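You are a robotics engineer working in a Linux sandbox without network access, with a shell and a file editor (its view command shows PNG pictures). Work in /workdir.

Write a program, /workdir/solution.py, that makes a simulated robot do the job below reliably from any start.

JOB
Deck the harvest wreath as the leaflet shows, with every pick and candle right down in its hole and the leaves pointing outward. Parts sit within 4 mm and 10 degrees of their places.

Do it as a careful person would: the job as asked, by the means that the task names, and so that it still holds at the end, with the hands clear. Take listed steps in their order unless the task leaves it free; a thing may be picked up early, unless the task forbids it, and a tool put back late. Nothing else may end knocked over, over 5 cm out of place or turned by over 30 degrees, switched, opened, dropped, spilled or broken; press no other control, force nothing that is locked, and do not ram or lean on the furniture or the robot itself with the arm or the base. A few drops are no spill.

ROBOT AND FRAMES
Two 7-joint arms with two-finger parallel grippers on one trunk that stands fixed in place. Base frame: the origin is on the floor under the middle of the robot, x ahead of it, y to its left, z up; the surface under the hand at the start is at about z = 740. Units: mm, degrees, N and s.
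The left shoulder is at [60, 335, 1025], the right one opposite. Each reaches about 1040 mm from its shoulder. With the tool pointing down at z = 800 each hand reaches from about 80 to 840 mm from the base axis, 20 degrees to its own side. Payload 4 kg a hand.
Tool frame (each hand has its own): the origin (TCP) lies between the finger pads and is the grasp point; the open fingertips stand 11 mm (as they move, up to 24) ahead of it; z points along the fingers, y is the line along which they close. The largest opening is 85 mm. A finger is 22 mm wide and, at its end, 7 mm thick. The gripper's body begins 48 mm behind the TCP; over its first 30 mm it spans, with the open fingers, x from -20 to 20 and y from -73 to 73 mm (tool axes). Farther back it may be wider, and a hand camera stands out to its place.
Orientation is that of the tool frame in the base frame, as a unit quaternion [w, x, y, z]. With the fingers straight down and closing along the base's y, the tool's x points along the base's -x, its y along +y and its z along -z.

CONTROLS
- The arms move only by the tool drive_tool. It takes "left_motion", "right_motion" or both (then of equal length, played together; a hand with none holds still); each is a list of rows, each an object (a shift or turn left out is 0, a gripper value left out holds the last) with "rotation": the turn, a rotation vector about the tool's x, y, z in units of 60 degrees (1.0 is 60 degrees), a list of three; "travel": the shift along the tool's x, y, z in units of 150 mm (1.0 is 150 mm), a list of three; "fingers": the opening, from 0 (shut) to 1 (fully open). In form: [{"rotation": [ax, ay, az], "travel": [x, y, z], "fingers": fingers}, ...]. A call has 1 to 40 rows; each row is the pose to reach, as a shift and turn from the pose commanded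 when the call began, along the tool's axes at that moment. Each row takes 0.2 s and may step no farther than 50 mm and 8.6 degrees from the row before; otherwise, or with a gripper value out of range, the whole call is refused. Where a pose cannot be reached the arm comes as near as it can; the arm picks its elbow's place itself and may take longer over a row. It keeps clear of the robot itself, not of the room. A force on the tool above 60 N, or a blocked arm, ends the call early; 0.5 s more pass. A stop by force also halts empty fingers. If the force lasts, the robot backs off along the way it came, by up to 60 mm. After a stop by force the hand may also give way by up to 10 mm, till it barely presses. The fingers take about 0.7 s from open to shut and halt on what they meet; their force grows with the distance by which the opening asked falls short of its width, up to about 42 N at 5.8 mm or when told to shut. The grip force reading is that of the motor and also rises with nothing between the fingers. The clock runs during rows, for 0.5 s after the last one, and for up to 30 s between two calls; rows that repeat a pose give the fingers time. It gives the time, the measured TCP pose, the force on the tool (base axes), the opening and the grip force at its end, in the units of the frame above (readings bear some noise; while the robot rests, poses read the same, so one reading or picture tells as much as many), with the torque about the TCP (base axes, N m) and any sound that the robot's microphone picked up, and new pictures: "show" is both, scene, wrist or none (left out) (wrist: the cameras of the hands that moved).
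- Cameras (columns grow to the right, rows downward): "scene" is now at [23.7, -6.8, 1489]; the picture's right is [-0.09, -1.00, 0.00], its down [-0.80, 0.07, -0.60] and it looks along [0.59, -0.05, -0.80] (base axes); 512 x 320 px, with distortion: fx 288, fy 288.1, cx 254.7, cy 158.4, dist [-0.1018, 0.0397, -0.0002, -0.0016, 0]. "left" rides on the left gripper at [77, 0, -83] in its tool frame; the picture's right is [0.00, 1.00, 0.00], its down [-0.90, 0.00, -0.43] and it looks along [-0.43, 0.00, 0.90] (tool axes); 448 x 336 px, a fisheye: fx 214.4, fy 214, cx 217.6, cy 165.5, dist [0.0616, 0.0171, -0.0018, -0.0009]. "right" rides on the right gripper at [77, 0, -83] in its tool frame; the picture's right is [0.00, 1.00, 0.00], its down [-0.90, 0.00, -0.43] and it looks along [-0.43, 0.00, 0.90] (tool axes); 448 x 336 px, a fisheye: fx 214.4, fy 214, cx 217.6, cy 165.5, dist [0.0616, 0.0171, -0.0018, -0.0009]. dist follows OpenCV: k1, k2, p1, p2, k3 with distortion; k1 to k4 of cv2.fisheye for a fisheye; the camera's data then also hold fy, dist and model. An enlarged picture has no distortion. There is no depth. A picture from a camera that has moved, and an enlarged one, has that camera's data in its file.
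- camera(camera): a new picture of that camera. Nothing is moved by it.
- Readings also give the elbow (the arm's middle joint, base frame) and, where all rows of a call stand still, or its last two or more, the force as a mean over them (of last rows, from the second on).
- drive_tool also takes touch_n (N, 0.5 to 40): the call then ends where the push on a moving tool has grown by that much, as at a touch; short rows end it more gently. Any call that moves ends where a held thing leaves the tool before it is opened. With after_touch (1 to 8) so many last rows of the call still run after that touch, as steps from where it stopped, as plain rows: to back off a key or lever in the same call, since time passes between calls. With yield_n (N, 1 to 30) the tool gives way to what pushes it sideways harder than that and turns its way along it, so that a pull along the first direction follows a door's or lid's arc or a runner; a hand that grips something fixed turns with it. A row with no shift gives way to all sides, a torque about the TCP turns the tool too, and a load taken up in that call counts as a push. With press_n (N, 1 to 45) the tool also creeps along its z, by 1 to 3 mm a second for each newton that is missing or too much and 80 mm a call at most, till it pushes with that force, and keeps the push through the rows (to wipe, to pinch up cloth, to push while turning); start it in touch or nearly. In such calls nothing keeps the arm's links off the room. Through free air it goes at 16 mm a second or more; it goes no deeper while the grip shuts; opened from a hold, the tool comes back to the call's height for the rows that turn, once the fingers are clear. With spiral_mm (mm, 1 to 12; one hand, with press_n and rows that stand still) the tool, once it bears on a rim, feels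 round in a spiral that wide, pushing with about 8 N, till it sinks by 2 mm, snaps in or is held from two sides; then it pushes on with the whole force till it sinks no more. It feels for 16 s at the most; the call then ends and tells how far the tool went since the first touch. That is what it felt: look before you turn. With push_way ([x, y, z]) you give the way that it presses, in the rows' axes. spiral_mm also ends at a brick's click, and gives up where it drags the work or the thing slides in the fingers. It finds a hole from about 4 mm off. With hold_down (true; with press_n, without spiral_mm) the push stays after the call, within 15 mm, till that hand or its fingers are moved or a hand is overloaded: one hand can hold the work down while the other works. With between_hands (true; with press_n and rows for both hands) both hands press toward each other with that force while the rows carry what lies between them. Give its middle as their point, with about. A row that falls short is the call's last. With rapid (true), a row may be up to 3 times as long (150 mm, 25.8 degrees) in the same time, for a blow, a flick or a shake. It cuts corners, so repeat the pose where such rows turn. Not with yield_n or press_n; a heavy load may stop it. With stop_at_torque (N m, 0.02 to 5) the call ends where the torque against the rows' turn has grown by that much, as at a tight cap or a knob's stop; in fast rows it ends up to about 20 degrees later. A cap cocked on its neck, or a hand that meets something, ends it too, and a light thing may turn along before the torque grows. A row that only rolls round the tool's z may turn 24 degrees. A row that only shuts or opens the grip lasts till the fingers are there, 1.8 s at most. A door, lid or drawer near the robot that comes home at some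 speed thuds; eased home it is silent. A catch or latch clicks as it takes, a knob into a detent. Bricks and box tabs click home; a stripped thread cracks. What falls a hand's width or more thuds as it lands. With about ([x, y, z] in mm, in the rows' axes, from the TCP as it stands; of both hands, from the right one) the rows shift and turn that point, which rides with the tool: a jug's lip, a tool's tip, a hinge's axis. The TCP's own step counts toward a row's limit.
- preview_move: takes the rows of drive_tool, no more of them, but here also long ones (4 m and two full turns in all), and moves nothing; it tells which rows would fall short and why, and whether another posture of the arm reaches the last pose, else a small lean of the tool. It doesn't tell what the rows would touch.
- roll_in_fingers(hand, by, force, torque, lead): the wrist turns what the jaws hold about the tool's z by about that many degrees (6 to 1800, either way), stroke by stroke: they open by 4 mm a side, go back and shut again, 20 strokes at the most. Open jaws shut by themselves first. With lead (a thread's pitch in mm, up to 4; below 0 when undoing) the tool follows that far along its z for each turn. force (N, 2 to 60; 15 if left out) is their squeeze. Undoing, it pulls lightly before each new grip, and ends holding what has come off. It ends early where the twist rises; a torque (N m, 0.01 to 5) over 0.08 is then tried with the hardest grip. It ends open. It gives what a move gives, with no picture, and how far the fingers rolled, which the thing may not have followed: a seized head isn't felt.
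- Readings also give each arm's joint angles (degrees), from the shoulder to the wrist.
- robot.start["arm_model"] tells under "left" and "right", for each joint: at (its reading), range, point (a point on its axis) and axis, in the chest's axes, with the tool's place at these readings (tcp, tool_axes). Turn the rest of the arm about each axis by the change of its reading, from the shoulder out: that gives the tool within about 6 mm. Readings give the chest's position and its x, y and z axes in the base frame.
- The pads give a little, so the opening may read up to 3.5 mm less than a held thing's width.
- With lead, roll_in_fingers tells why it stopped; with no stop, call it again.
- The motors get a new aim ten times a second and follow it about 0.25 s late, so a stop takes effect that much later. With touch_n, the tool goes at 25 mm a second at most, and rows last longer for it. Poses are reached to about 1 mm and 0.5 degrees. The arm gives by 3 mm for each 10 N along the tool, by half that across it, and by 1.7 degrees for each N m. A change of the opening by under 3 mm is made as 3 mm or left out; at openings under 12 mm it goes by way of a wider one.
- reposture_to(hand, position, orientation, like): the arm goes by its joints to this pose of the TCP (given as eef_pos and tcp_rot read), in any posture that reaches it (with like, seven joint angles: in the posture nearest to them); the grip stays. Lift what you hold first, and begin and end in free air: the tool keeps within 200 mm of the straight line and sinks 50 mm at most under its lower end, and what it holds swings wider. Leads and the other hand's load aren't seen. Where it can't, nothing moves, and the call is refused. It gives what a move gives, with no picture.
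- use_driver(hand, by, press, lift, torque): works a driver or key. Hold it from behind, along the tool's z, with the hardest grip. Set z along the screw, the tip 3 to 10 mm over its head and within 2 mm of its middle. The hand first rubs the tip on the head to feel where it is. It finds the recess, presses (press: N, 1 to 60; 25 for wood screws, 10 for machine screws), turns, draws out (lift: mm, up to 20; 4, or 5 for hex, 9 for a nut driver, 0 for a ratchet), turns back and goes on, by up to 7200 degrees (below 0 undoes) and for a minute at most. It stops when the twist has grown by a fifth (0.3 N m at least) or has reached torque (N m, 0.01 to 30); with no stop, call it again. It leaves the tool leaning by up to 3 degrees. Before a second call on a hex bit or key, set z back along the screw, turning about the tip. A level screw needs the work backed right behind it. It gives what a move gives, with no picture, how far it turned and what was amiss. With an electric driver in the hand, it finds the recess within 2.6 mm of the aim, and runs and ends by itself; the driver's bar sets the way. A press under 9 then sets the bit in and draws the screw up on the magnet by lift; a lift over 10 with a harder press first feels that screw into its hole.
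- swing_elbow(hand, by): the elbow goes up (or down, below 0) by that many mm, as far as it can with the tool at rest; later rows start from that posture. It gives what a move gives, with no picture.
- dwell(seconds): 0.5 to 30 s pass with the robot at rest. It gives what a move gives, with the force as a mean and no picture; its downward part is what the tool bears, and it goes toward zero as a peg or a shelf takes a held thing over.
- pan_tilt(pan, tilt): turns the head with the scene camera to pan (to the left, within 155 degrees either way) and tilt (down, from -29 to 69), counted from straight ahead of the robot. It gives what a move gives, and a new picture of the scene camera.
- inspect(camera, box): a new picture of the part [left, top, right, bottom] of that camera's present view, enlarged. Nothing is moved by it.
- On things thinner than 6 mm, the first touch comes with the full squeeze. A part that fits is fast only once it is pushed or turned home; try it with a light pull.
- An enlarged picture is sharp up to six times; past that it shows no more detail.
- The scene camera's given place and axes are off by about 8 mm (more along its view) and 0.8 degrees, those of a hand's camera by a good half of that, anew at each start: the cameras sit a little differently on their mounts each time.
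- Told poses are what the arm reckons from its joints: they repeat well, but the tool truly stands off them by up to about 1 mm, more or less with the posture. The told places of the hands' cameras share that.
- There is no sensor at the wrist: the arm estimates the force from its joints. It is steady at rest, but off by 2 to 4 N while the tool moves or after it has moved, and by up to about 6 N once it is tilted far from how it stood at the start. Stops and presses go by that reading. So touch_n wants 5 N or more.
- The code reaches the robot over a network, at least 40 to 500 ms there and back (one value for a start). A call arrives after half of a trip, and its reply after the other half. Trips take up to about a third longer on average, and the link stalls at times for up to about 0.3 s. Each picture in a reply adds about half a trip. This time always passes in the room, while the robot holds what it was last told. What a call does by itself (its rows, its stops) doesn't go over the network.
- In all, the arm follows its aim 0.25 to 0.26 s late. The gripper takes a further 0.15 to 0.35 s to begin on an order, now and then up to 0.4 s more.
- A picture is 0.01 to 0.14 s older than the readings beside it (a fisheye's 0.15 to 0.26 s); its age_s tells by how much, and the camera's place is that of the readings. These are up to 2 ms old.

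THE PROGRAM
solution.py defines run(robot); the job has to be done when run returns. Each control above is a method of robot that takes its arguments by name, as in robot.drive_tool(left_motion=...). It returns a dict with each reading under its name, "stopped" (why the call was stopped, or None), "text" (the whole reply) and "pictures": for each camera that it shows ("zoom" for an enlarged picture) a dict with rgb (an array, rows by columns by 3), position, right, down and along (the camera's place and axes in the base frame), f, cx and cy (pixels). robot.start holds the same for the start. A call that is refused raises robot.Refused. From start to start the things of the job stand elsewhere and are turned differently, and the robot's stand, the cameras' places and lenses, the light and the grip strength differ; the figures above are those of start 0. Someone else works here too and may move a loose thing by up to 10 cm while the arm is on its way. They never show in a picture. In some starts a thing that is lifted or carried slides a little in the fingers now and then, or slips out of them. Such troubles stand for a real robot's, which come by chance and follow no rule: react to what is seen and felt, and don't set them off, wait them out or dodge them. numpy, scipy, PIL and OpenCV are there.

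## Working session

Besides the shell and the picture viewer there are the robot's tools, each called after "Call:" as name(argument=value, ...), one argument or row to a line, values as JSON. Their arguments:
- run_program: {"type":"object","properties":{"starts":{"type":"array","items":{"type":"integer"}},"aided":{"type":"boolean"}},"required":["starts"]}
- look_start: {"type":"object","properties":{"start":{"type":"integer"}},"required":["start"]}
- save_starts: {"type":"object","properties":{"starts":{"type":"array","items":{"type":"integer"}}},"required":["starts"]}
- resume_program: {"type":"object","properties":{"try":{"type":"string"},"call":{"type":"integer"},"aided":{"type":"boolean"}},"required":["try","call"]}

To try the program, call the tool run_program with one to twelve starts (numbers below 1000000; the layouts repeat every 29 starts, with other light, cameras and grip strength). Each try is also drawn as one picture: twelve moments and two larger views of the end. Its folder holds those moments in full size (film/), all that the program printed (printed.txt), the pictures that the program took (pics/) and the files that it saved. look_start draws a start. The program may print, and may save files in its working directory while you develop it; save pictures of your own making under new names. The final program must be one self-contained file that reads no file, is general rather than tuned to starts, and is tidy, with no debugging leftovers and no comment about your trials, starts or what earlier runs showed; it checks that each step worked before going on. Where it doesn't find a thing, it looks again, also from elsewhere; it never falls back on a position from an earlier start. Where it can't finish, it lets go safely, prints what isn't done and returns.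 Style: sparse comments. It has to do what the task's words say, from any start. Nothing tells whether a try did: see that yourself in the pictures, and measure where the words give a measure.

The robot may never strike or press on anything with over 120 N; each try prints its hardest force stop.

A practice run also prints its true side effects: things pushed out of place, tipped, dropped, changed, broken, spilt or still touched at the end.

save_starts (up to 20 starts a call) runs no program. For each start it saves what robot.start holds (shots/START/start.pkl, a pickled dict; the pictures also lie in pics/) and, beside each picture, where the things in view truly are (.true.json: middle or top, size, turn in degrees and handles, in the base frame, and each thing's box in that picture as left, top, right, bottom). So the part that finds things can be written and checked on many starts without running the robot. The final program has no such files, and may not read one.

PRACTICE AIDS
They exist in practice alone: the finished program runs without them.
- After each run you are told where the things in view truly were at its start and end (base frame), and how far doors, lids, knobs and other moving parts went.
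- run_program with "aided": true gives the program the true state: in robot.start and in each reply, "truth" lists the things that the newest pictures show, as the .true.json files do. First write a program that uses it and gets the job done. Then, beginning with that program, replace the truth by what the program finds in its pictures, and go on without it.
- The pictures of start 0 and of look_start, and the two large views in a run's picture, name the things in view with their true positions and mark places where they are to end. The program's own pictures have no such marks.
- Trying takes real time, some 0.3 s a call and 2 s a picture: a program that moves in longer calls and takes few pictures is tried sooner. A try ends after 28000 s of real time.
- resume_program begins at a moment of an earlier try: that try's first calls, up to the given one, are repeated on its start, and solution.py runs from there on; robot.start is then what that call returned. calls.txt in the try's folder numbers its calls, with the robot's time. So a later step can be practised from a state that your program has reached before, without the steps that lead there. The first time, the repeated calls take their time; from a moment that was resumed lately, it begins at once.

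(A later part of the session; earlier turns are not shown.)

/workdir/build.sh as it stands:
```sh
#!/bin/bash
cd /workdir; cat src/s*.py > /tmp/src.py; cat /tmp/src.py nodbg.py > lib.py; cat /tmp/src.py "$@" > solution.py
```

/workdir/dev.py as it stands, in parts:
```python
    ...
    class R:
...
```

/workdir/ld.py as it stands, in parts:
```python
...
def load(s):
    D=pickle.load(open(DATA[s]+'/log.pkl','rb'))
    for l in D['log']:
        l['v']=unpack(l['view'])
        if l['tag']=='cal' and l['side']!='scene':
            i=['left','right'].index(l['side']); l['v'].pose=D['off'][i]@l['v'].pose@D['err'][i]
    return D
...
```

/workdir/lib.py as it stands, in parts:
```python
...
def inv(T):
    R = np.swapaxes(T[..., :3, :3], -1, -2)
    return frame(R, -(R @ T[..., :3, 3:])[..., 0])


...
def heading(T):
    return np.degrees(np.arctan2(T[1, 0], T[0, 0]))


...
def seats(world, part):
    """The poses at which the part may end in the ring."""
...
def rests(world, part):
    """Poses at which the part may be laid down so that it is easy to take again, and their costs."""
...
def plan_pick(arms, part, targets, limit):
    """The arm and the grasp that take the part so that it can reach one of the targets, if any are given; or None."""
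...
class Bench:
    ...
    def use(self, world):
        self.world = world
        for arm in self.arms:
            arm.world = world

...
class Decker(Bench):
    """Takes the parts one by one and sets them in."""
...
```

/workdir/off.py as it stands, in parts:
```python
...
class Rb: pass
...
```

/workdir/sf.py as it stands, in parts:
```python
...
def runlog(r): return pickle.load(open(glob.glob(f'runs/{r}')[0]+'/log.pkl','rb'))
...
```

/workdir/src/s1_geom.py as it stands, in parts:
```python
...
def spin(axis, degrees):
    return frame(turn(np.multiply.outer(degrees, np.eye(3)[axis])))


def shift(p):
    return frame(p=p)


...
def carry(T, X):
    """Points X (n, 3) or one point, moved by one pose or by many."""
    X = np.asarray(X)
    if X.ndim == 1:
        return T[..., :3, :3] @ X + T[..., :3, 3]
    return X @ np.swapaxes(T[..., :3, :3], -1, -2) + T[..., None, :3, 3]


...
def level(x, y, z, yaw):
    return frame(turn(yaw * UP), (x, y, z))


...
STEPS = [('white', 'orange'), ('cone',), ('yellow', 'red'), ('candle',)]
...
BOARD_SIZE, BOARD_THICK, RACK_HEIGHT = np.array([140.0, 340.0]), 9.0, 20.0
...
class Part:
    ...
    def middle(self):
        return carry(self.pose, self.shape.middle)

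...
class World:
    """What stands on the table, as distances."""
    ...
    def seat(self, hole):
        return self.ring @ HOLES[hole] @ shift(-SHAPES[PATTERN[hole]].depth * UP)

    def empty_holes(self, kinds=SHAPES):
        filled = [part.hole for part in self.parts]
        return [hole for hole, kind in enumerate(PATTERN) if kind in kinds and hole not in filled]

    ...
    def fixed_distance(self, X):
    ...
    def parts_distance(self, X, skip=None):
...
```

```bash
cd /workdir; cat src/s7_job.py; cat dev.py; cat nodbg.py; cat sm.py
```

```text
# ---------------------------------------------------------------- the job

def in_tool_frame(view, tool):
    return View(view.rgb, view.f, view.centre, inv(tool) @ view.pose, view.open)


class Decker(Bench):
    """Takes the parts one by one and sets them in."""

    def __init__(self, robot):
        super().__init__(robot)
        self.tries, self.reseated, self.mishaps = dict.fromkeys(SHAPES, 0), [], []
        self.last, self.busy_with = self.arms[0], None

    def confirm(self, arm, part, trust):
        """The part's pose as one more picture corrects it, or None if it is not there."""
        shape, sunk = part.shape, self.world.sunk(part.pose)
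        sight = Sight(arm.shoot(part.middle, shape.radius + 25), shape, part.middle, 0.5, slack=0.2)
        pose, (share,) = refine([sight], part.pose, sunk, (5, 4, 3, 2, 2), trust)
        dbg('confirm', part.kind, share, carry(pose, shape.anchor) - carry(part.pose, shape.anchor), shape.turned_by(pose, part.pose), view=(sight, pose, sunk), quiet=share > 0.65)
        needed = 0.5 * 0.75 ** sum(norm(part.middle - place) < 4 for place in self.mishaps)
        return pose if share > needed and shape.moved_by(pose, part.pose) < 3.5 and shape.turned_by(pose, part.pose) < 8 else None

    def grip(self, arm, part, grasp):
        shape, world = part.shape, self.world
        arm.fingers(opening_at(world, part.pose @ grasp, part))
        arm.travel(part.pose @ grasp @ shift(-APPROACH * UP))
        lean = 0.2 if part.tilt < 0.1 else 1.5
        pose = self.confirm(arm, part, (1, 1, 0.7, lean, lean, 2))
        if pose is None:
            raise Trouble(f'the {shape.name} has moved')
        part.pose, tool = pose, pose @ grasp
        arm.dead_ends.append((tool, 25))
        arm.slide(tool @ shift(-40 * UP))
        if not arm.slide(tool, hold=2, touch_n=12) and norm(arm.tool[:3, 3] - tool[:3, 3]) > 3:
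            raise Trouble(f'the fingers met something at the {shape.name}')
        arm.fingers(0)
        dbg('grip', arm.opening, arm.readings[arm.side + '_contact_force'], (inv(tool) @ arm.tool)[:3, 3], quiet=True)
        if abs(arm.opening - shape.width) > 5:
            raise Trouble(f'the fingers missed the {shape.name}')
        arm.dead_ends.pop()
        held = inv(arm.tool) @ pose
        anchor = carry(held, shape.anchor)
        arm.held = Part(part.kind, shift((0, -anchor[1], 0)) @ swung(held, anchor, held[:3, 2] * (1, 0, 1)), 0.8)
        arm.held_at = arm.opening
        world.parts.remove(part)

    def let_go(self, arm):
        part = self.busy_with = arm.held
        part.pose, arm.held = arm.tool @ part.pose, None
        self.world.parts.append(part)
        arm.fingers(opening_at(self.world, arm.tool, part))
        arm.withdraw(APPROACH)
        return part

    def own_sight(self, arm):
        part = arm.held
        view = arm.shoot(carry(arm.tool, part.middle), part.shape.radius + 25)
        return Sight(in_tool_frame(view, arm.tool), part.shape, part.middle, 0.35, slack=0.3)

    def sits_as_known(self, arm):
        """Checks the part in the fingers with the hand's own camera, and corrects its pose a little."""
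        part, sight = arm.held, self.own_sight(arm)
        pose, (share,) = refine([sight], part.pose, 0, (6, 4, 3, 2, 2), (0.7, 0.5, 0.7, 2, 1, 3))
        dbg('own', share, part.shape.moved_by(pose, part.pose), part.shape.turned_by(pose, part.pose), pose[:3, 3] - part.pose[:3, 3], view=(sight, pose, 0), held=(arm, part.pose, pose), quiet=share > 0.75 * part.quality)
        if share < 0.75 * part.quality or part.shape.moved_by(pose, part.pose) > 1.8 or part.shape.turned_by(pose, part.pose) > 6:
            part.quality = min(share, part.quality)
            return False
        part.pose = pose
        return True

    def station(self, arm):
        """Two poses in which the hand shows its part, and from where the other hand looks at it."""
        place, other = carry(self.world.board, (-BOARD_SIZE[0] - 75, 0, 130)) * (1, 0, 1), arm.other
        yaw, down, roll = lattice((90, 70, 50), (18, 26), (0, 30, -30, 60, -60)).reshape(-1, 3).T
        sights = shift(place - 25 * UP) @ spin(2, yaw * arm.sign) @ spin(1, 90 + down) @ spin(2, roll - 90)
        posts = sights @ shift(-205 * UP) @ spin(0, -24.0) @ inv(other.mount)
        Q, slack = other.chain.solve(posts)
        best = np.argmax(np.minimum(slack, 25) + 2 * np.minimum(other.clearance(Q), 25) - down / 2 - np.abs(roll) / 10 + yaw / 20)
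        tools = shift(place) @ spin(2, yaw[best] * arm.sign + np.arange(0, 360, 90)) @ spin(1, 180.0)
        Q, slack = arm.chain.solve(tools)
        order = np.argsort(np.abs(Q[:, 6] - arm.joints[6]) + 1000 * (slack < 5))
        return [tools[order[0]], next(tools[i] for i in order if (i - order[0]) % 2)], posts[best]

    def measure(self, arm):
        """Finds with both hands' cameras how the part lies in the fingers."""
        part, shape = arm.held, arm.held.shape
        tools, post = self.station(arm)
        views = []
        for tool in tools:
            arm.travel(tool)
            arm.other.travel(post, gap=8)
            views.append(in_tool_frame(arm.other.shoot(carry(arm.tool, part.middle), shape.radius + 35), arm.tool))
        own = self.own_sight(arm)
        sights = [Sight(view, shape, part.middle, 0.4, slack=0.7) for view in views] + [own]
        coarse = [Sight(view, shape, part.middle, 1.3) for view in views + [own.view]]
        pivot = shift(carry(part.pose, shape.anchor))
        x, z, lean = lattice(range(-9, 10, 3), range(-12, 16, 3), range(-90, 91, 10)).reshape(-1, 3).T
        poses = shift(np.c_[x, 0 * x, z]) @ pivot @ spin(1, lean) @ inv(pivot) @ part.pose
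        scores = np.array([sum(sight.evidence(pose, 0) for sight in coarse) for pose in poses])
        fits = [refine(sights, pose, 0, (5, 4, 3, 2, 2, 1.5)) for pose in [part.pose, *poses[np.argsort(-scores)[:3]]]]
        pose, shares = max(fits, key=lambda fit: sum(sight.evidence(fit[0], 0) for sight in sights) + 1500 * fit[1].mean())
        dbg('measure', shares, pose[:3, 3] - part.pose[:3, 3], shape.turned_by(pose, part.pose), held=(arm, part.pose, pose))
        for sight in sights: dbg(view=(sight, pose, 0))
        if shares.mean() < 0.45:
            raise Trouble(f'the {shape.name} was not made out in the fingers')
        unmoved = shape.moved_by(pose, part.pose) < 1.5 and shape.turned_by(pose, part.pose) < 5
        part.pose, part.quality = pose, min(shares[-1], part.quality if unmoved else 0.8)

    def insert(self, arm, seat, feel_around):
        """Sets the held part in. False if it is still in the fingers."""
        world, part, depth = self.world, arm.held, arm.held.shape.depth
        hole = norm(world.mouths() - seat[:3, 3], axis=1).argmin()
        in_ring, tool = inv(world.ring) @ shift(-UP) @ seat, seat @ inv(part.pose)
        arm.travel(arm.raised(tool @ shift(-90 * UP), 90 * (1 + tool[2, 2])))
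        if not self.follow_ring(arm.shoot(world.mouths()[hole], 115)):
            self.find_ring_again(arm)
        if not self.sits_as_known(arm):
            return False
        tool = world.ring @ in_ring @ inv(part.pose)
        arm.travel(shift((depth + 16) * UP) @ tool)
        for aside in [np.zeros(3), *1.8 * circle(5)][:6 if feel_around else 1]:
            if arm.slide(shift(aside + (depth + 4) * UP) @ tool, step=6.0, hold=2, touch_n=9):
                arm.slide(shift(aside - 1.5 * UP) @ tool, step=3.0, touch_n=9)
            if 2 < arm.tool[2, 3] - tool[2, 3] < depth - 2.8:
                dbg('firm', hole, arm.tool[2, 3] - tool[2, 3])
                arm.slide(shift(aside - 1.5 * UP) @ tool, step=3.0, touch_n=18)
            short = arm.tool[2, 3] - tool[2, 3]
            dbg('insert', hole, short, arm.tool[:2, 3] - tool[:2, 3], arm.readings[arm.side + '_contact_force'], quiet=short < 2.5)
            if short < depth - 7:
                self.let_go(arm)
                part.pose = world.seat(hole)
                pose = self.confirm(arm, part, (2, 2, 2, 3, 3, 8))
                if pose is None:
                    self.review(part)
                else:
                    part.hole, part.pose = hole, pose
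                return True
            arm.slide(shift(7 * UP) @ arm.tool, step=4.0)
        arm.slide(shift(15 * UP) @ arm.tool)
        return False

    def lay_down(self, arm):
        world, part = self.world, arm.held
        pose = plan_place(arm, rests(world, part), 40)
        if pose is None:
            reach = max(carry(part.pose, part.shape.surface)[:, 2].max(), 25)
            tools = shift(free_spot(world, part) + (reach + 3) * UP) @ spin(2, np.arange(0, 360, 30)) @ spin(1, 180.0)
            pins = (tools @ part.pose)[:, :3, 3] - carry(tools, part.middle)
            tool = tools[np.argmax(pins @ (-0.6, arm.sign, 0) - 999 * (arm.chain.solve(tools)[1] < 5))]
        else:
            tool = pose @ inv(part.pose)
        arm.travel(shift(35 * UP) @ tool)
        arm.slide(tool, touch_n=7)
        self.review(self.let_go(arm))

    def fill(self, loose):
        """Brings one of these parts into the ring, or at least into a better pose."""
        world = self.world
        part = self.busy_with = min(loose, key=lambda part: (sum(norm(part.middle - place) < 30 for place in self.mishaps),
                                                             -np.sign(part.middle[1]) * self.last.sign, part.tilt))
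        limit = (12 if part.shape.round else 24) + 3 * self.tries[part.kind]
        self.tries[part.kind] += 1
        direct = plan_pick(self.arms, part, seats(world, part), limit)
        plan = direct or plan_pick(self.arms, part, rests(world, part), 60) or plan_pick(self.arms, part, None, 60)
        if plan is None:
            raise Trouble(f'no way to take the {part.shape.name}')
        arm = self.last = plan[0]
        dbg('PICK', part.kind, part.middle, part.tilt, arm.side, angle((part.pose @ plan[1])[:3, 2], -UP), clearance_at(world, (part.pose @ plan[1])[None], part), 'direct' if direct else 'REST')
        self.grip(arm, part, plan[1])
        sunk = world.sunk(part.pose)
        if not arm.slide(shift((sunk + 20) * UP) @ arm.tool, step=7.0):
            raise Trouble(f'the {part.shape.name} did not come free')
        pin_unsure = not sunk and 'pumpkin' in part.shape.name
        for attempt in range(4 if direct else 0):
            if attempt or pin_unsure:
                self.measure(arm)
            seat = plan_place(arm, seats(world, arm.held), limit + 6)
            if seat is None:
                break
            if self.insert(arm, seat, feel_around=attempt > 0):
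                self.tries[part.kind] = 0
                return
        dbg('lay down')
        self.lay_down(arm)

    def reseat(self, part):
        """Turns a part in its hole and pushes it down. It is not pulled out, as the ring might come with it."""
        world, self.busy_with = self.world, part
        self.reseated.append(part.hole)
        seat = world.seat(part.hole)
        if part.shape.round:
            seat = seat @ spin(2, heading(inv(seat) @ part.pose))
        plan = plan_pick(self.arms, part, (seat @ spins(part.shape), 0.0), 60)
        if plan is None:
            raise Trouble(f'no way to put the {part.shape.name} right')
        arm, grasp = plan
        dbg('RESEAT', part.kind, part.hole, world.seating(part), arm.side, angle((part.pose @ grasp)[:3, 2], -UP), clearance_at(world, (part.pose @ grasp)[None], part))
        self.grip(arm, part, grasp)
        arm.slide(shift(-1.5 * UP) @ seat @ inv(arm.held.pose), step=3.0, hold=2, touch_n=12)
        self.review(self.let_go(arm))

    def check(self):
        """Looks the wreath over, and takes a closer look at what does not seem to sit right."""
        world = self.world
        seated = [part for part in world.parts if part.hole is not None]
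        arm = min(self.arms, key=lambda arm: norm(arm.tool[:3, 3] - world.ring[:3, 3]))
        views = list(arm.looks(world.ring[:3, 3] + 20 * UP, 165, 310, 3))
        if world.empty_holes() and not any(self.follow_ring(view) for view in views):
            self.find_ring_again(arm)
            views = list(arm.looks(world.ring[:3, 3] + 20 * UP, 165, 310, 3))
        for part in seated:
            seat = world.seat(part.hole)
            sights = [Sight(view, part.shape, carry(seat, part.shape.middle), 0.5, slack=0.5) for view in views]
            pose, shares = refine(sights, seat, part.shape.depth, trust=(3, 3, 3, 4, 4, 10))
            part.quality = shares.mean() if views else 0.0
            if part.quality > 0.4:
                part.pose = pose
        seen = [part for part in seated if part.quality > 0.4]
        if len(seen) < len(seated) / 2:
            raise Trouble('the wreath was not made out')
        if not world.empty_holes():
            collars = np.array([carry(part.pose, part.shape.depth * UP) for part in seen])
            world.ring = adjust_ring(world.ring, [part.hole for part in seen], collars)
        for part in seated:
            dbg('seat', part.kind, part.hole, world.seating(part), part.quality, quiet=part in seen and world.sits_right(part))
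            if part not in seen or not world.sits_right(part):
                self.review(part)

    def recover(self):
        """Empties the hands, draws them back and finds again what may have moved."""
        world = self.world
        for arm in self.arms:
            if arm.held and arm.opening < 3:
                self.busy_with, arm.held = arm.held, None
                self.busy_with.pose = arm.tool @ self.busy_with.pose
                self.busy_with.pose[2, 3] += world.table + 20 - self.busy_with.middle[2]
                world.parts.append(self.busy_with)
            if arm.held:
                self.lay_down(arm)
            elif arm.clearance(arm.joints[None])[0] < 12:
                arm.fingers(arm.opening + 10)
                arm.withdraw(APPROACH)
        if self.busy_with in world.parts:
            self.mishaps.append(self.busy_with.middle)
            self.review(self.busy_with)
        self.busy_with = None

    def advance(self, kinds):
        """Does the next thing that these kinds of parts need. False if there is none."""
        world = self.world
        if not world.loose(kinds):
            self.check()
        askew = [part for part in world.parts
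                 if part.hole is not None and self.reseated.count(part.hole) < 3 and not world.sits_right(part)]
        if world.loose(kinds):
            self.fill(world.loose(kinds))
        elif askew:
            self.reseat(askew[0])
        else:
            return False
        return True

    def deck(self):
        self.set_up()
        kinds, troubled = [], False
        for step in STEPS:
            kinds += step
            self.search(kinds, self.world.ring[:3, 3])
            for _ in range(18):
                try:
                    if troubled:
                        self.recover()
                        troubled = False
                    if not self.advance(kinds):
                        break
                except Trouble as trouble:
                    print(f'Trying again, as {trouble}.')
                    troubled = True

    def finish(self):
        for arm in self.arms:
            try:
                if arm.held:
                    self.lay_down(arm)
                elif arm.clearance(arm.joints[None])[0] < 12:
                    arm.fingers(arm.opening + 10)
                    arm.withdraw(APPROACH)
                arm.travel(arm.home)
            except Trouble as trouble:
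                print(f'Not back in its place, as {trouble}.')
        done = [part.hole for part in self.world.parts if part.hole is not None and self.world.sits_right(part)]
        left = [SHAPES[kind].name for hole, kind in enumerate(PATTERN) if hole not in done]
        print('Not in place: ' + ', '.join(left) + '.' if left else 'The wreath is decked.')


def run(robot):
    decker = Decker(robot)
    try:
        decker.deck()
    except Trouble as trouble:
        print(f'Stopped, as {trouble}.')
    decker.finish()



# ---- dev only
import pickle, time, traceback
np.set_printoptions(precision=2,suppress=True,linewidth=220)
LOG=[]; FITS=[]; OUT=open('dbg.txt','w'); STATE={}
def pack(v):
    return dict(jpg=cv2.imencode('.jpg',np.clip(v.rgb,0,255).astype(np.uint8),[1,97,cv2.IMWRITE_JPEG_SAMPLING_FACTOR,cv2.IMWRITE_JPEG_SAMPLING_FACTOR_444])[1],f=v.f,centre=v.centre,pose=v.pose.copy(),open=cv2.imencode('.png',v.open)[1])
HELD=[]
def dbg(*a,view=None,quiet=False,held=None):
    t=STATE['d'].arms[0].readings['t']
    if t>STATE.get('tmax',2200): STATE['tmax']=1e9; raise SystemError('dev time limit')
    if held is not None: HELD.append(dict(tag=a[0],t=t,kind=held[0].held.kind,side=held[0].side,tool=held[0].tool,prior=held[1].copy(),pose=held[2].copy(),truth=STATE.get('truth'),f=len(FITS)))
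    if view is not None:
        s,pose,sunk=view; kind=[k for k in SHAPES if SHAPES[k] is s.shape][0]
        FITS.append(dict(view=pack(s.view),pose=pose,sunk=sunk,kind=kind,t=t,tag=a[0] if a else 'measure',slack=s.slack,grain=s.grain))
    if a:
        f=lambda x: ('%.2f'%x if isinstance(x,(float,np.floating)) else str(np.array(x)) if isinstance(x,list) else str(x))
        OUT.write(('#' if quiet else '')+'%5.0f c%3.0f v%d f%d '%(t,time.process_time(),len(LOG),len(FITS))+' '.join(map(f,a))+'\n'); OUT.flush()
_shoot=Arm.shoot
def shoot(self,target,radius):
    v=_shoot(self,target,radius)
    import sys
    tag=[f.name for f in traceback.extract_stack() if f.name not in('shoot','looks')][-1]
    LOG.append(dict(view=pack(v),side=self.side,target=np.array(target),radius=radius,t=self.readings['t'],tool=self.tool,other=self.other.tool,opening=self.opening,oopening=self.other.opening,tag=tag,error=self.error.copy()))
    return v
Arm.shoot=shoot
_init=Bench.__init__
def init(self,robot):
    STATE['d']=self; _init(self,robot)
    class R:
        def __getattr__(s,n): return getattr(robot,n)
        def inspect(s,**k):
            r=robot.inspect(**k); STATE['truth']=r.get('truth'); return r
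    for a in self.arms: a.robot=R()
    self.robot=R()
Bench.__init__=init
_tinit=Trouble.__init__
def tinit(self,*a): _tinit(self,*a); dbg('TROUBLE',*a)
Trouble.__init__=tinit
_call=Arm.call
def call(self,control,**k):
    def c(**k):
        r=control(**k)
        if r['stopped'] or 'reach' in r['text']: dbg('  stop',self.side,(r['stopped'] or '')[:90],'REACH' if 'reach' in r['text'] else '',self.tool[:3,3],quiet='touch_n' in k)
        return r
    return _call(self,c,**k)
Arm.call=call
_add=Bench.add
def add(self,p):
    r=_add(self,p)
    if p is not None and (not r or self.arms[0].readings['t']>STATE.get('surveyed',1e9)): dbg('add',r,p.kind,p.middle,p.tilt,p.quality,p.evidence)
    return r
Bench.add=add
_su=Bench.set_up
def set_up(self):
    _su(self); STATE['surveyed']=self.arms[0].readings['t']; w=self.world
    dbg('set up',w.ring[:3,3],heading(w.ring),len(w.parts),*[a.bias[:3,3] for a in self.arms],*[a.offset[:3,3] for a in self.arms])
    STATE['w0']=dict(ring=w.ring,board=w.board,leaflet=w.leaflet,parts=[(p.kind,p.pose) for p in w.parts])
Bench.set_up=set_up
_run=run
def run(robot):
    try:
        try: _run(robot)
        except SystemError as e: print(e); return
        d=STATE['d']
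        if 1:
            v=d.overview(carry(d.world.leaflet@spin(1,30.),np.array([0,0,150.])),260); cv2.imwrite('leaflet.jpg',np.clip(v.rgb,0,255).astype(np.uint8)[...,::-1])
            STATE['final']=[]
            for off,r in (((0,0,0),500),((0,-110,0),90),((0,110,0),90),((100,0,0),90),((-100,0,0),90)):
                d.overview(d.world.ring[:3,3]+off,r); STATE['final'].append(STATE.get('truth'))
            v=d.overview(d.world.ring[:3,3],230); cv2.imwrite('end.jpg',np.clip(v.rgb,0,255).astype(np.uint8)[...,::-1])
    finally:
        w=STATE['d'].world; dbg('END')
        pickle.dump(dict(log=LOG,fits=FITS,held=HELD,final=STATE.get('final'),w0=STATE.get('w0'),ring=w.ring,parts=[(p.kind,p.pose,p.hole) for p in w.parts]),open('log.pkl','wb'))


def dbg(*a, **k):
    pass
# compact summary of runs: sm.py 014 [-v]
import sys,glob,pickle,re,numpy as np
PAT=['orange','red','beeswax','pine','white','yellow','beeswax','pine']*2
Z=dict(orange=783,white=783,red=785,yellow=785,pine=789,beeswax=797)
def judge(things):
    seen={}
    for t in things: seen[(t['name'],tuple(np.round(np.array(t['centre'])/3)))]=t
    T=list(seen.values()); r=[t for t in T if 'ring' in t['name']][0]
    yaw=(r['yaw']+45)%90-45; bad=[]; yaws=[]; worst=0; skipped=0
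    for h,k in enumerate(PAT):
        a=yaw-22.5*h; leaf=k in('red','yellow'); rad=120.5 if leaf else 102
        p=np.array(r['centre'][:2])+rad*np.array([np.cos(np.radians(a)),np.sin(np.radians(a))])
        c=[t for t in T if t['name'].startswith(k)]
        t=min(c,key=lambda t:np.linalg.norm(t['centre'][:2]-p)); e=np.linalg.norm(t['centre'][:2]-p); dz=t['centre'][2]-Z[k]
        ye=(t['yaw']+90-a+180)%360-180 if leaf else 0
        if leaf: yaws.append('%d/%d'%(round(ye),t['tilt']))
        worst=max(worst,abs(dz))
        if k=='pine' and e>60 and len(c)==3 and not skipped: skipped=1; continue
        if e>4 or abs(dz)>2.5 or np.hypot(ye,t['tilt'])>9.5: bad.append(f'{k}{h}:e{e:.0f} dz{dz:.0f} yaw{ye:.0f} t{t["tilt"]}')
    return ('OK ' if not bad else 'BAD '+';'.join(bad))+' leaves '+' '.join(yaws)+' dz %d ring %s'%(worst,r['centre'][:2])
for d in sorted(glob.glob(f'runs/{sys.argv[1]}*'),key=lambda d:int(d.split('start')[1])):
    try: L=open(d+'/dbg.txt').read().splitlines()
    except: print(d,'no dbg'); continue
    n=lambda s:sum(s in l for l in L); s=int(d.split('start')[1])
    try: fin=pickle.load(open(d+'/log.pkl','rb'))['final']; j=judge([t for f in fin for t in f])
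    except Exception as e: j='?'
    print(f'{s}(L{s%29}) t{L[-1].split()[0]} pick{n("PICK")} rest{n("lay down")} meas{n(" measure")} miss{sum(" insert" in l and l[0]!="#" for l in L)} reseat{n("RESEAT")} trouble{n("TROUBLE")} lost{n("ring lost")} |',j,'|',open(d+'/printed.txt').read().strip().splitlines()[-1][:60])
    if '-v' in sys.argv:
        for l in L:
            if l[0]!='#' and re.search(r'TROUBLE|RESEAT| insert|  stop|ring at|rims|reposture| own| seat',l): print('    ',re.sub(r' +',' ',re.sub(r' c *\d+ ',' ',l))[:130])
```

```bash
cd /workdir; export OMP_NUM_THREADS=1; cat > t5.py <<'E'
import glob,cv2,numpy as np,pickle
fs=sorted(glob.glob('runs/01[478]_start*/leaflet.jpg'),key=lambda f:int(f.split('start')[1].split('/')[0]))
print(len(fs), cv2.imread(fs[0]).shape)
ims=[]
for f in fs:
    im=cv2.imread(f); h,w=im.shape[:2]
    im=cv2.resize(im,(320,200),interpolation=cv2.INTER_AREA); cv2.putText(im,f.split('start')[1].split('/')[0],(3,14),0,0.5,(0,0,255),1); ims.append(im)
while len(ims)%5: ims.append(ims[0]*0)
cv2.imwrite('v/a.png',np.vstack([np.hstack(ims[i:i+5]) for i in range(0,len(ims),5)]))
import lib
for f in fs:
    w=pickle.load(open(f.replace('leaflet.jpg','log.pkl'),'rb'))['w0']
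    L=lib.inv(w['board'])@w['leaflet']; R=lib.inv(w['board'])@w['ring']
    print(f.split('start')[1][:2],'board',w['board'][:2,3].round(),round(lib.heading(w['board']),1),'leaflet',L[:2,3].round(),round(lib.heading(L),1),'ring',R[:2,3].round(),round(lib.heading(R),1))
E
python t5.py
```

```text
29 (320, 512, 3)
59 board [604.  -8.] -0.4 leaflet [177.  -8.] 0.4 ring [0. 0.] 0.2
60 board [605. -16.] -0.0 leaflet [166. -96.] 1.5 ring [0. 0.] 0.0
61 board [605. -15.] 0.0 leaflet [172.  20.] 0.1 ring [0. 0.] -0.0
62 board [605. -15.] -0.1 leaflet [175.   0.] -0.1 ring [ -4. -18.] -4.4
63 board [602.  -5.] -2.6 leaflet [176.  -4.] 2.6 ring [1. 1.] -0.1
64 board [604. -15.] 0.0 leaflet [175.   0.] 0.0 ring [0. 0.] -0.1
65 board [ 604. -114.] -0.0 leaflet [177. -44.] 0.2 ring [ 0. -0.] -0.0
66 board [605. -15.] 0.0 leaflet [174.  -0.] 0.1 ring [ 14. -17.] 2.0
67 board [705. -73.] -0.3 leaflet [175.   8.] 0.3 ring [0. 0.] -0.1
68 board [655. -14.] 0.0 leaflet [174.   0.] -0.2 ring [ 11. -11.] 4.6
69 board [613. -60.] -0.6 leaflet [168.  -4.] 0.5 ring [0. 0.] 0.0
70 board [605.  35.] 0.0 leaflet [164.  12.] -0.1 ring [0. 0.] 0.2
71 board [ 617. -129.] 0.2 leaflet [164. -20.] -0.6 ring [-0.  0.] -0.1
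72 board [620. -20.] -0.3 leaflet [159.   4.] 0.2 ring [-0.  1.] -0.0
73 board [605. -16.] -0.0 leaflet [164. -16.] 0.7 ring [-0.  0.] 0.1
74 board [605. -15.] -0.0 leaflet [177.  72.] 0.4 ring [ 0. -0.] 0.1
75 board [607. -22.] 0.3 leaflet [169. -12.] -0.2 ring [0. 0.] -0.1
76 board [664.  69.] -1.0 leaflet [168. -52.] 1.4 ring [-0. -0.] 0.1
77 board [705. -65.] -0.0 leaflet [174.   0.] -0.0 ring [ 0. -0.] -0.0
78 board [702. -24.] 0.9 leaflet [167. -20.] 0.0 ring [ 0. -0.] 0.1
79 board [705. -14.] 0.0 leaflet [174. -76.] -0.0 ring [ 0. -0.] 0.0
80 board [ 606. -114.] 0.0 leaflet [167.   8.] 1.2 ring [ 0. -0.] 0.2
81 board [655. -15.] -0.0 leaflet [175.   0.] -0.1 ring [ 17. -17.] -1.2
82 board [609. -66.] -1.7 leaflet [170.   8.] 1.9 ring [ 0. -0.] 0.1
83 board [606. -65.] 0.1 leaflet [171. -36.] 2.0 ring [ 0. -0.] 0.0
84 board [605. -15.] 0.1 leaflet [164. -24.] -1.6 ring [0. 0.] -0.1
85 board [605. -16.] -0.1 leaflet [173.  -0.] -0.2 ring [15. 13.] -1.6
86 board [605. -14.] -0.0 leaflet [172.  24.] -0.2 ring [-0. -0.] 0.0
87 board [607.  -5.] 0.1 leaflet [170. -12.] 0.4 ring [ 0. -0.] 0.2
```

View /workdir/v/a.png

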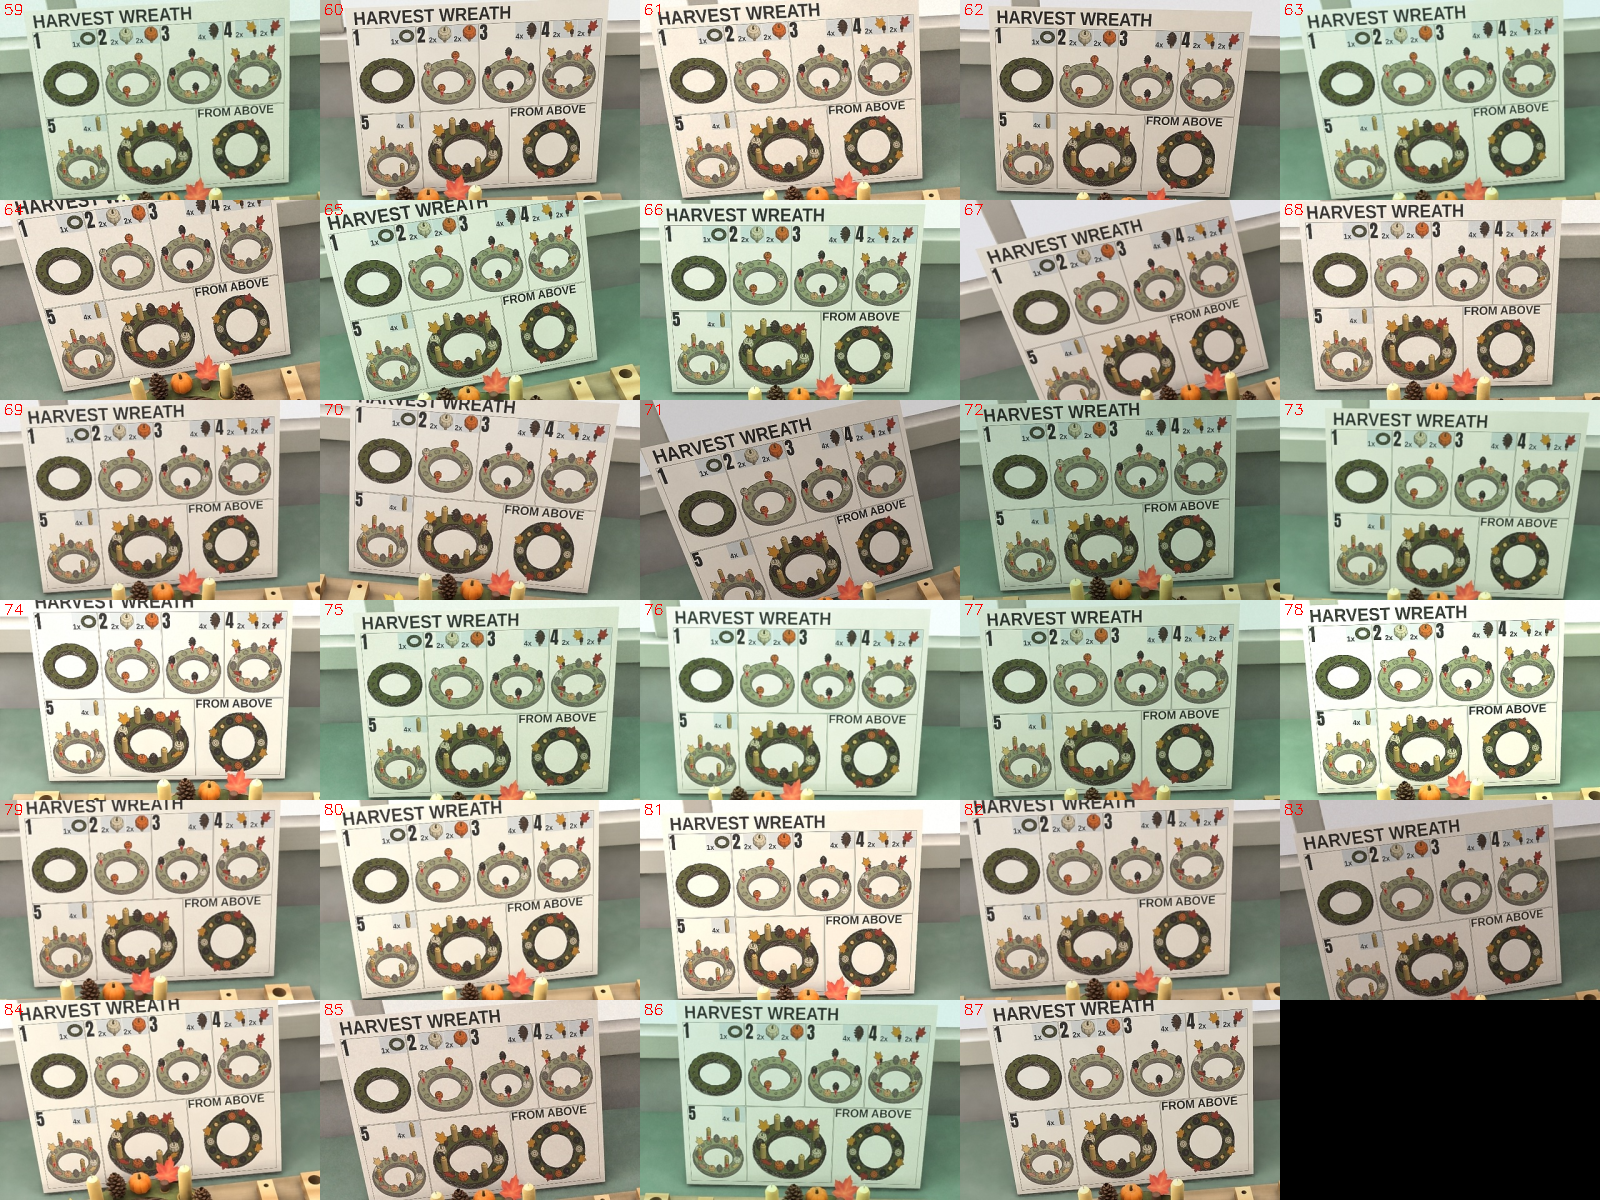

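```bash
cd /workdir; cat tp.py; cat ed.py; cat show.sh; grep -h "TROUBLE" runs/01[478]_start*/dbg.txt | sed 's/.*TROUBLE//' | sed 's/\(left\|right\)/X/; s/\(orange\|white\) pumpkin/pumpkin/; s/\(red\|yellow\) leaf/leaf/' | cut -c1-60 | sort | uniq -c | sort -rn
```

```text
from ld import *
import lib,sys,time
from multiprocessing import Pool
np.set_printoptions(precision=1,suppress=True,linewidth=200)
class Rb: pass
R=pickle.load(open('fits.pkl','rb'))
def one(s):
    rb=Rb(); rb.start=pickle.load(open(f'shots/{s%29}/start.pkl','rb')); rd=dict(rb.start)
    arms=[Arm(rb,rd,x) for x in ('left','right')]
    V,w=pickle.load(open(f'/tmp/views{s}.pkl','rb'))
    for a in arms: a.world=w
    for s_,_,_,p in R:
        if s_==s and p.quality>0.57 and not any(norm(q.middle-carry(p.pose,SHAPES[p.kind].middle))<15 for q in w.parts):
            w.parts.append(Part(p.kind,p.pose))
    out=[f'== {s} ring {w.ring[:2,3]} n {len(w.parts)}']
    for kinds in STEPS:
        for p in [p for p in w.parts if p.kind in kinds]:
          for rep in range(3):
            t=time.process_time(); tg=seats; r=plan_pick(arms,p,seats(w,p),25)
            if r is None: tg=rests; r=plan_pick(arms,p,rests(w,p),60)
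            if r is None: out.append(f'{p.kind} {p.middle} t{p.tilt:.0f} NO PLAN {time.process_time()-t:.1f}s'); break
            arm,tool=r; tool=p.pose@tool; c0=clearance_at(w,tool[None],p)[0]; o0=opening_at(w,tool,p)-p.shape.width
            arm.held=Part(p.kind,inv(tool)@p.pose); w.parts.remove(p)
            pose=plan_place(arm,tg(w,arm.held),60)
            if pose is None: out.append(f"NO PLACE {p.kind} {p.middle} {tg.__name__}"); arm.held=None; break
            t2=pose@inv(arm.held.pose)
            g=carry(arm.held.pose,UP*np.mean(p.shape.span))
            hole=int(norm(w.mouths()[:16]-pose[:3,3],axis=1).argmin()) if tg is seats else None
            out.append(f'{p.kind:6s} t{p.tilt:3.0f} {arm.side[0]} tilt {angle(tool[:3,2],-UP):2.0f} clr {c0:4.1f} play {o0/2:.0f} | tw {angle(arm.held.pose[:3,0]*1,(0,1,0))-90:+3.0f} x {g[0]:+.0f} d {tip_reach(p.shape.width)-g[2]:2.0f} | {hole} tilt {angle(t2[:3,2],-UP):2.0f} clr {clearance_at(w,t2[None],p)[0]:4.1f} {time.process_time()-t:.1f}s')
            arm.held=None; p.pose=pose; p.hole=hole; w.parts.append(p)
            if hole is not None: break
    return '\n'.join(out)
if __name__=='__main__':
    with Pool(2) as P:
        for o in P.imap(one,list(map(int,sys.argv[1:])) or sorted(DATA)): print(o)
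def sub(f,a,b):
    f=f if '.' in f else [p for p in __import__('glob').glob('src/*.py') if f in p][0]
    s=open(f).read(); assert s.count(a)==1,(f,a,s.count(a)); open(f,'w').write(s.replace(a,b))
show () 
{ 
    awk -v a=$2 -v b=$3 '{t=$1; sub("#","",t); if (t=="") t=$2; if (t+0>=a && t+0<=b) print}' runs/$1/dbg.txt | sed 's/  */ /g' | cut -c1-${4:-170}
}
      6  no way to take the leaf
      4  the pine cone has moved
      4  the X arm has no clear way
      3  the pumpkin slipped
      3  the leaf has moved
      2  the leaf slipped
      1  the leaf was not made out in the fingers
      1  the X arm was stopped on its way
      1  the X arm refused a move (row 5 steps farther than a row ca
      1  the X arm refused a move (row 3 steps farther than a row ca
      1  no way to take the candle
```

```bash
cd /workdir; export OMP_NUM_THREADS=1; for r in 014 017 018; do python sm.py $r | cut -c1-150; done; cat off.py
```

```text
59(L1) t942 pick17 rest0 meas4 miss2 reseat0 trouble1 lost0 | OK  leaves 0/3 -4/4 0/5 0/5 dz 1 ring [603.0, -7.0] | The wreath is decked.
60(L2) t1075 pick17 rest0 meas5 miss4 reseat0 trouble1 lost0 | OK  leaves 0/5 6/3 0/0 2/4 dz 1 ring [605.0, -15.0] | The wreath is decked.
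61(L3) t1135 pick18 rest1 meas6 miss6 reseat0 trouble1 lost0 | OK  leaves 0/4 2/5 -2/5 -4/4 dz 1 ring [605.0, -15.0] | The wreath is decked.
62(L4) t1090 pick17 rest1 meas6 miss2 reseat0 trouble1 lost0 | OK  leaves 2/5 0/5 4/5 2/4 dz 1 ring [601.0, -33.0] | The wreath is decked.
63(L5) t1251 pick19 rest0 meas6 miss6 reseat0 trouble3 lost0 | OK  leaves 0/5 -2/5 0/5 -2/5 dz 1 ring [604.0, -4.0] | The wreath is decked.
64(L6) t1064 pick16 rest0 meas8 miss4 reseat0 trouble0 lost0 | OK  leaves 0/3 0/5 2/4 0/3 dz 1 ring [605.0, -15.0] | The wreath is decked.
65(L7) t1220 pick19 rest2 meas5 miss4 reseat0 trouble7 lost0 | OK  leaves 0/5 -2/4 0/5 0/2 dz 1 ring [605.0, -115.0] | The wreath is decked.
66(L8) t1004 pick17 rest0 meas6 miss3 reseat0 trouble2 lost0 | OK  leaves 0/5 -2/4 0/5 0/4 dz 1 ring [619.0, -32.0] | The wreath is decked.
67(L9) t1261 pick17 rest1 meas7 miss8 reseat0 trouble0 lost1 | OK  leaves -2/5 0/4 0/3 -2/5 dz 1 ring [717.0, -98.0] | The wreath is decked.
68(L10) t1399 pick21 rest3 meas11 miss3 reseat0 trouble2 lost0 | OK  leaves 0/2 0/5 0/2 0/5 dz 1 ring [666.0, -26.0] | The wreath is decked.
69(L11) t1166 pick20 rest3 meas4 miss0 reseat0 trouble1 lost0 | OK  leaves 2/4 0/5 0/3 -4/5 dz 1 ring [612.0, -60.0] | The wreath is decked.
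70(L12) t1170 pick16 rest0 meas3 miss1 reseat0 trouble1 lost0 | OK  leaves 0/4 -2/2 0/5 2/5 dz 1 ring [604.0, 36.0] | The wreath is decked.
71(L13) t934 pick17 rest1 meas3 miss0 reseat0 trouble0 lost0 | OK  leaves 0/5 0/0 0/4 0/4 dz 1 ring [617.0, -128.0] | The wreath is decked.
72(L14) t932 pick16 rest0 meas4 miss0 reseat0 trouble0 lost0 | OK  leaves -2/4 -2/5 0/5 -2/5 dz 1 ring [620.0, -19.0] | The wreath is decked.
73(L15) t1043 pick16 rest0 meas4 miss1 reseat0 trouble0 lost0 | OK  leaves 2/4 0/3 4/5 0/5 dz 1 ring [605.0, -15.0] | The wreath is decked.
74(L16) t1105 pick17 rest0 meas7 miss2 reseat0 trouble1 lost0 | OK  leaves 0/5 2/5 2/5 -2/4 dz 1 ring [605.0, -15.0] | The wreath is decked.
75(L17) t1051 pick17 rest1 meas2 miss0 reseat0 trouble0 lost0 | OK  leaves 0/5 2/5 2/5 0/3 dz 1 ring [607.0, -21.0] | The wreath is decked.
76(L18) t1102 pick17 rest1 meas3 miss0 reseat0 trouble0 lost0 | OK  leaves -2/5 2/5 0/3 -2/5 dz 1 ring [663.0, 70.0] | The wreath is decked.
77(L19) t1229 pick20 rest2 meas3 miss0 reseat0 trouble2 lost0 | OK  leaves 4/5 0/3 -4/5 0/5 dz 1 ring [705.0, -65.0] | The wreath is decked.
78(L20) t1187 pick18 rest1 meas3 miss0 reseat0 trouble1 lost1 | OK  leaves 0/4 4/4 -2/2 -2/5 dz 1 ring [702.0, -24.0] | The wreath is decked.
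79(L21) t1033 pick17 rest1 meas3 miss1 reseat0 trouble0 lost0 | OK  leaves -2/4 2/5 2/1 0/2 dz 1 ring [705.0, -15.0] | The wreath is decked.
80(L22) t1002 pick19 rest2 meas2 miss0 reseat0 trouble1 lost0 | OK  leaves 0/2 -2/2 -2/4 -2/5 dz 1 ring [605.0, -115.0] | The wreath is decked.
81(L23) t929 pick17 rest1 meas2 miss0 reseat0 trouble0 lost0 | OK  leaves -2/5 -2/5 0/5 2/5 dz 1 ring [672.0, -32.0] | The wreath is decked.
82(L24) t932 pick16 rest0 meas2 miss1 reseat0 trouble0 lost0 | OK  leaves 0/5 -2/2 0/4 -4/5 dz 1 ring [609.0, -67.0] | The wreath is decked.
83(L25) t1158 pick18 rest2 meas3 miss0 reseat0 trouble0 lost0 | OK  leaves 0/4 0/4 -2/5 -2/4 dz 1 ring [605.0, -65.0] | The wreath is decked.
84(L26) t1030 pick17 rest1 meas4 miss0 reseat0 trouble0 lost1 | OK  leaves 0/4 -2/5 0/5 -2/3 dz 1 ring [627.0, 5.0] | The wreath is decked.
85(L27) t900 pick17 rest1 meas2 miss0 reseat0 trouble2 lost0 | OK  leaves 0/5 2/4 0/5 0/5 dz 1 ring [620.0, -2.0] | The wreath is decked.
86(L28) t1220 pick21 rest5 meas4 miss0 reseat0 trouble0 lost0 | OK  leaves 0/2 0/5 0/2 0/2 dz 1 ring [605.0, -15.0] | The wreath is decked.
87(L0) t1040 pick17 rest1 meas5 miss2 reseat0 trouble0 lost0 | OK  leaves -2/5 4/5 2/5 2/5 dz 1 ring [607.0, -6.0] | The wreath is decked.
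from sf import *
np.set_printoptions(precision=1,suppress=True,linewidth=200)
class Rb: pass
def offline(run,v=None):
    """Decker with the run's first world; arms posed as at view v"""
    s=int(run.split('start')[1]); L=runlog(run)
    rb=Rb(); rb.start=pickle.load(open(f'shots/{s%29}/start.pkl','rb')); d=Decker(rb)
    w0=L['w0']; w=World(w0['ring']); w.board=w0['board']; w.leaflet=w0['leaflet']; w.leaflet_width=215; w.parts=[Part(k,p) for k,p in w0['parts']]; d.use(w)
    if v is not None:
        e=L['log'][v]
        for a in d.arms: put(a,e['tool'] if a.side==e['side'] else e['other'],e['opening'] if a.side==e['side'] else e['oopening'])
    return d,L
def put(a,T,opening=None,Q=None):
    x,y,z,w=Rotation.from_matrix(T[:3,:3]).as_quat(); r=a.readings
    r[a.side+'_tcp_rot']=[w,x,y,z]; r[a.side+'_eef_pos']=T[:3,3]; r[a.side+'_joint angles']=a.chain.solve(T[None])[0][0] if Q is None else Q
    if opening is not None: r[a.side+'_opening']=opening
```

```bash
cd /workdir; export OMP_NUM_THREADS=1; ./build.sh dev.py; cat > mc.py <<'E'
from off import *
import glob,sys,time,collections
from multiprocessing import Pool
runs=sorted(x.split('/')[1] for x in glob.glob('runs/01[478]_start*'))
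W={r:runlog(r)['w0'] for r in runs}
import sf
lying=collections.defaultdict(list)
for r,w in W.items():
    for k,p in w['parts']:
        q=Part(k,p); z=carry(p,q.shape.surface)[:,2].min()
        if q.tilt>30 and z<752: lying[q.shape.name.split()[-1]].append(shift(-np.r_[q.middle[:2],z])@p)
lying['candle'].append(shift((-40,0,10.5))@spin(1,90.))
def world(r):
    w0=W[r]; rb=Rb(); s=int(r.split('start')[1]); rb.start=pickle.load(open(f'shots/{s%29}/start.pkl','rb')); d=Decker(rb)
    w=World(w0['ring']); w.board=w0['board']; w.leaflet=w0['leaflet']; w.leaflet_width=215; w.parts=[Part(k,p) for k,p in w0['parts']]; d.use(w); return d,w
def case(seed):
    g=np.random.default_rng(seed); r=runs[g.integers(len(runs))]; d,w=world(r)
    order=[p for st in STEPS for p in sorted([p for p in w.parts if p.kind in st],key=lambda p:g.random())]
    n=g.integers(16)
    for p in order[:n]:
        h=g.choice(w.empty_holes([p.kind])); p.pose=w.seat(h); p.hole=h
    p=order[n]; src=p.middle
    for _ in range(3000):
        c=[src,w.ring[:3,3]][g.integers(2)][:2]+g.normal(0,70,2); L=lying[p.shape.name.split()[-1]]
        B=carry(inv(w.board),np.r_[c,0]); z=w.board[2,3] if (np.abs(B[:2])<BOARD_SIZE).all() else w.table
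        T=level(*c,z+0.3,g.uniform(0,360))@L[g.integers(len(L))]
        X=carry(T,p.shape.surface)
        if w.fixed_distance(X).min()>0 and w.parts_distance(X,p).min()>0: break
    p.pose=T; return d,w,p,r,n
def one(seed):
    d,w,p,r,n=case(seed); t=time.process_time()
    res='direct' if plan_pick(d.arms,p,seats(w,p),24) else 'rest' if plan_pick(d.arms,p,rests(w,p),60) else 'any' if plan_pick(d.arms,p,None,60) else 'NONE'
    if res=='NONE':
        keep=w.parts; w.parts=[q for q in keep if q is p or q.hole is not None]
        res+=' loose' if plan_pick(d.arms,p,None,60) else ' fixed'
    return seed,p.shape.name.split()[-1],res,carry(inv(w.board),p.middle).round(),round(p.tilt),r,n,round(time.process_time()-t,1)
if __name__=='__main__':
    print({k:len(v) for k,v in lying.items()})
    with Pool(2) as P: R=P.map(one,range(int(sys.argv[1])),4)
    print(sorted(collections.Counter((x[1],x[2]) for x in R).items()))
    for x in R:
        if 'NONE' in x[2]: print(x)
E
time python mc.py 400
```

```text
{'leaf': 80, 'pumpkin': 9, 'cone': 5, 'candle': 1}
[(('candle', 'NONE fixed'), 15), (('candle', 'direct'), 56), (('candle', 'rest'), 43), (('cone', 'NONE fixed'), 6), (('cone', 'NONE loose'), 1), (('cone', 'direct'), 84), (('cone', 'rest'), 5), (('leaf', 'direct'), 91), (('leaf', 'rest'), 19), (('pumpkin', 'NONE fixed'), 4), (('pumpkin', 'direct'), 65), (('pumpkin', 'rest'), 11)]
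(3, 'pumpkin', 'NONE fixed', array([ 39., -34.,  18.]), 64, '018_start82', np.int64(1), 0.1)
(21, 'candle', 'NONE fixed', array([ 57., 218.,  11.]), 90, '014_start67', np.int64(12), 0.1)
(26, 'cone', 'NONE fixed', array([ 164., -136.,    8.]), 74, '018_start83', np.int64(7), 0.0)
(28, 'candle', 'NONE fixed', array([ 224., -391.,    2.]), 90, '017_start78', np.int64(13), 0.1)
(51, 'candle', 'NONE fixed', array([126., 227.,  11.]), 90, '017_start70', np.int64(15), 1.3)
(68, 'cone', 'NONE fixed', array([ -1., 254.,  21.]), 63, '017_start73', np.int64(7), 2.3)
(116, 'pumpkin', 'NONE fixed', array([  47., -155.,   18.]), 111, '014_start65', np.int64(2), 0.2)
(117, 'candle', 'NONE fixed', array([-50., 116.,  11.]), 90, '014_start62', np.int64(14), 0.1)
(120, 'candle', 'NONE fixed', array([-135.,  193.,   11.]), 90, '014_start68', np.int64(13), 1.1)
(139, 'cone', 'NONE fixed', array([ 74., 222.,  16.]), 90, '017_start71', np.int64(6), 0.0)
(153, 'candle', 'NONE fixed', array([157., -50.,   2.]), 90, '018_start79', np.int64(14), 0.1)
(158, 'candle', 'NONE fixed', array([ 49., 133.,  11.]), 90, '017_start71', np.int64(15), 0.1)
(164, 'pumpkin', 'NONE fixed', array([ -75., -231.,   18.]), 88, '017_start75', np.int64(1), 0.5)
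(187, 'cone', 'NONE loose', array([  83., -228.,   21.]), 63, '017_start75', np.int64(4), 1.3)
(197, 'candle', 'NONE fixed', array([ 72., 312.,  11.]), 90, '018_start86', np.int64(14), 0.1)
(202, 'cone', 'NONE fixed', array([ 113., -225.,   17.]), 74, '014_start64', np.int64(5), 0.2)
(235, 'cone', 'NONE fixed', array([ 159., -341.,    7.]), 90, '017_start78', np.int64(7), 0.0)
(262, 'candle', 'NONE fixed', array([ 21., 148.,  11.]), 90, '018_start80', np.int64(13), 0.1)
(268, 'candle', 'NONE fixed', array([111., 317.,  11.]), 90, '017_start78', np.int64(15), 0.1)
(316, 'candle', 'NONE fixed', array([ 115., -220.,   11.]), 90, '014_start59', np.int64(15), 0.1)
(328, 'candle', 'NONE fixed', array([ 119., -122.,   11.]), 90, '014_start66', np.int64(14), 0.1)
(340, 'candle', 'NONE fixed', array([  39., -312.,   11.]), 90, '014_start60', np.int64(13), 0.1)
(367, 'cone', 'NONE fixed', array([  83., -225.,   16.]), 90, '018_start80', np.int64(5), 0.3)
(375, 'candle', 'NONE fixed', array([ 179., -324.,    2.]), 90, '014_start67', np.int64(14), 0.1)
(383, 'pumpkin', 'NONE fixed', array([59., 13., 18.]), 111, '014_start66', np.int64(0), 0.3)
(398, 'candle', 'NONE fixed', array([ 53., 229.,  11.]), 90, '018_start85', np.int64(12), 0.2)
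real	2m43.833s
user	5m20.870s
sys	0m2.552s
```

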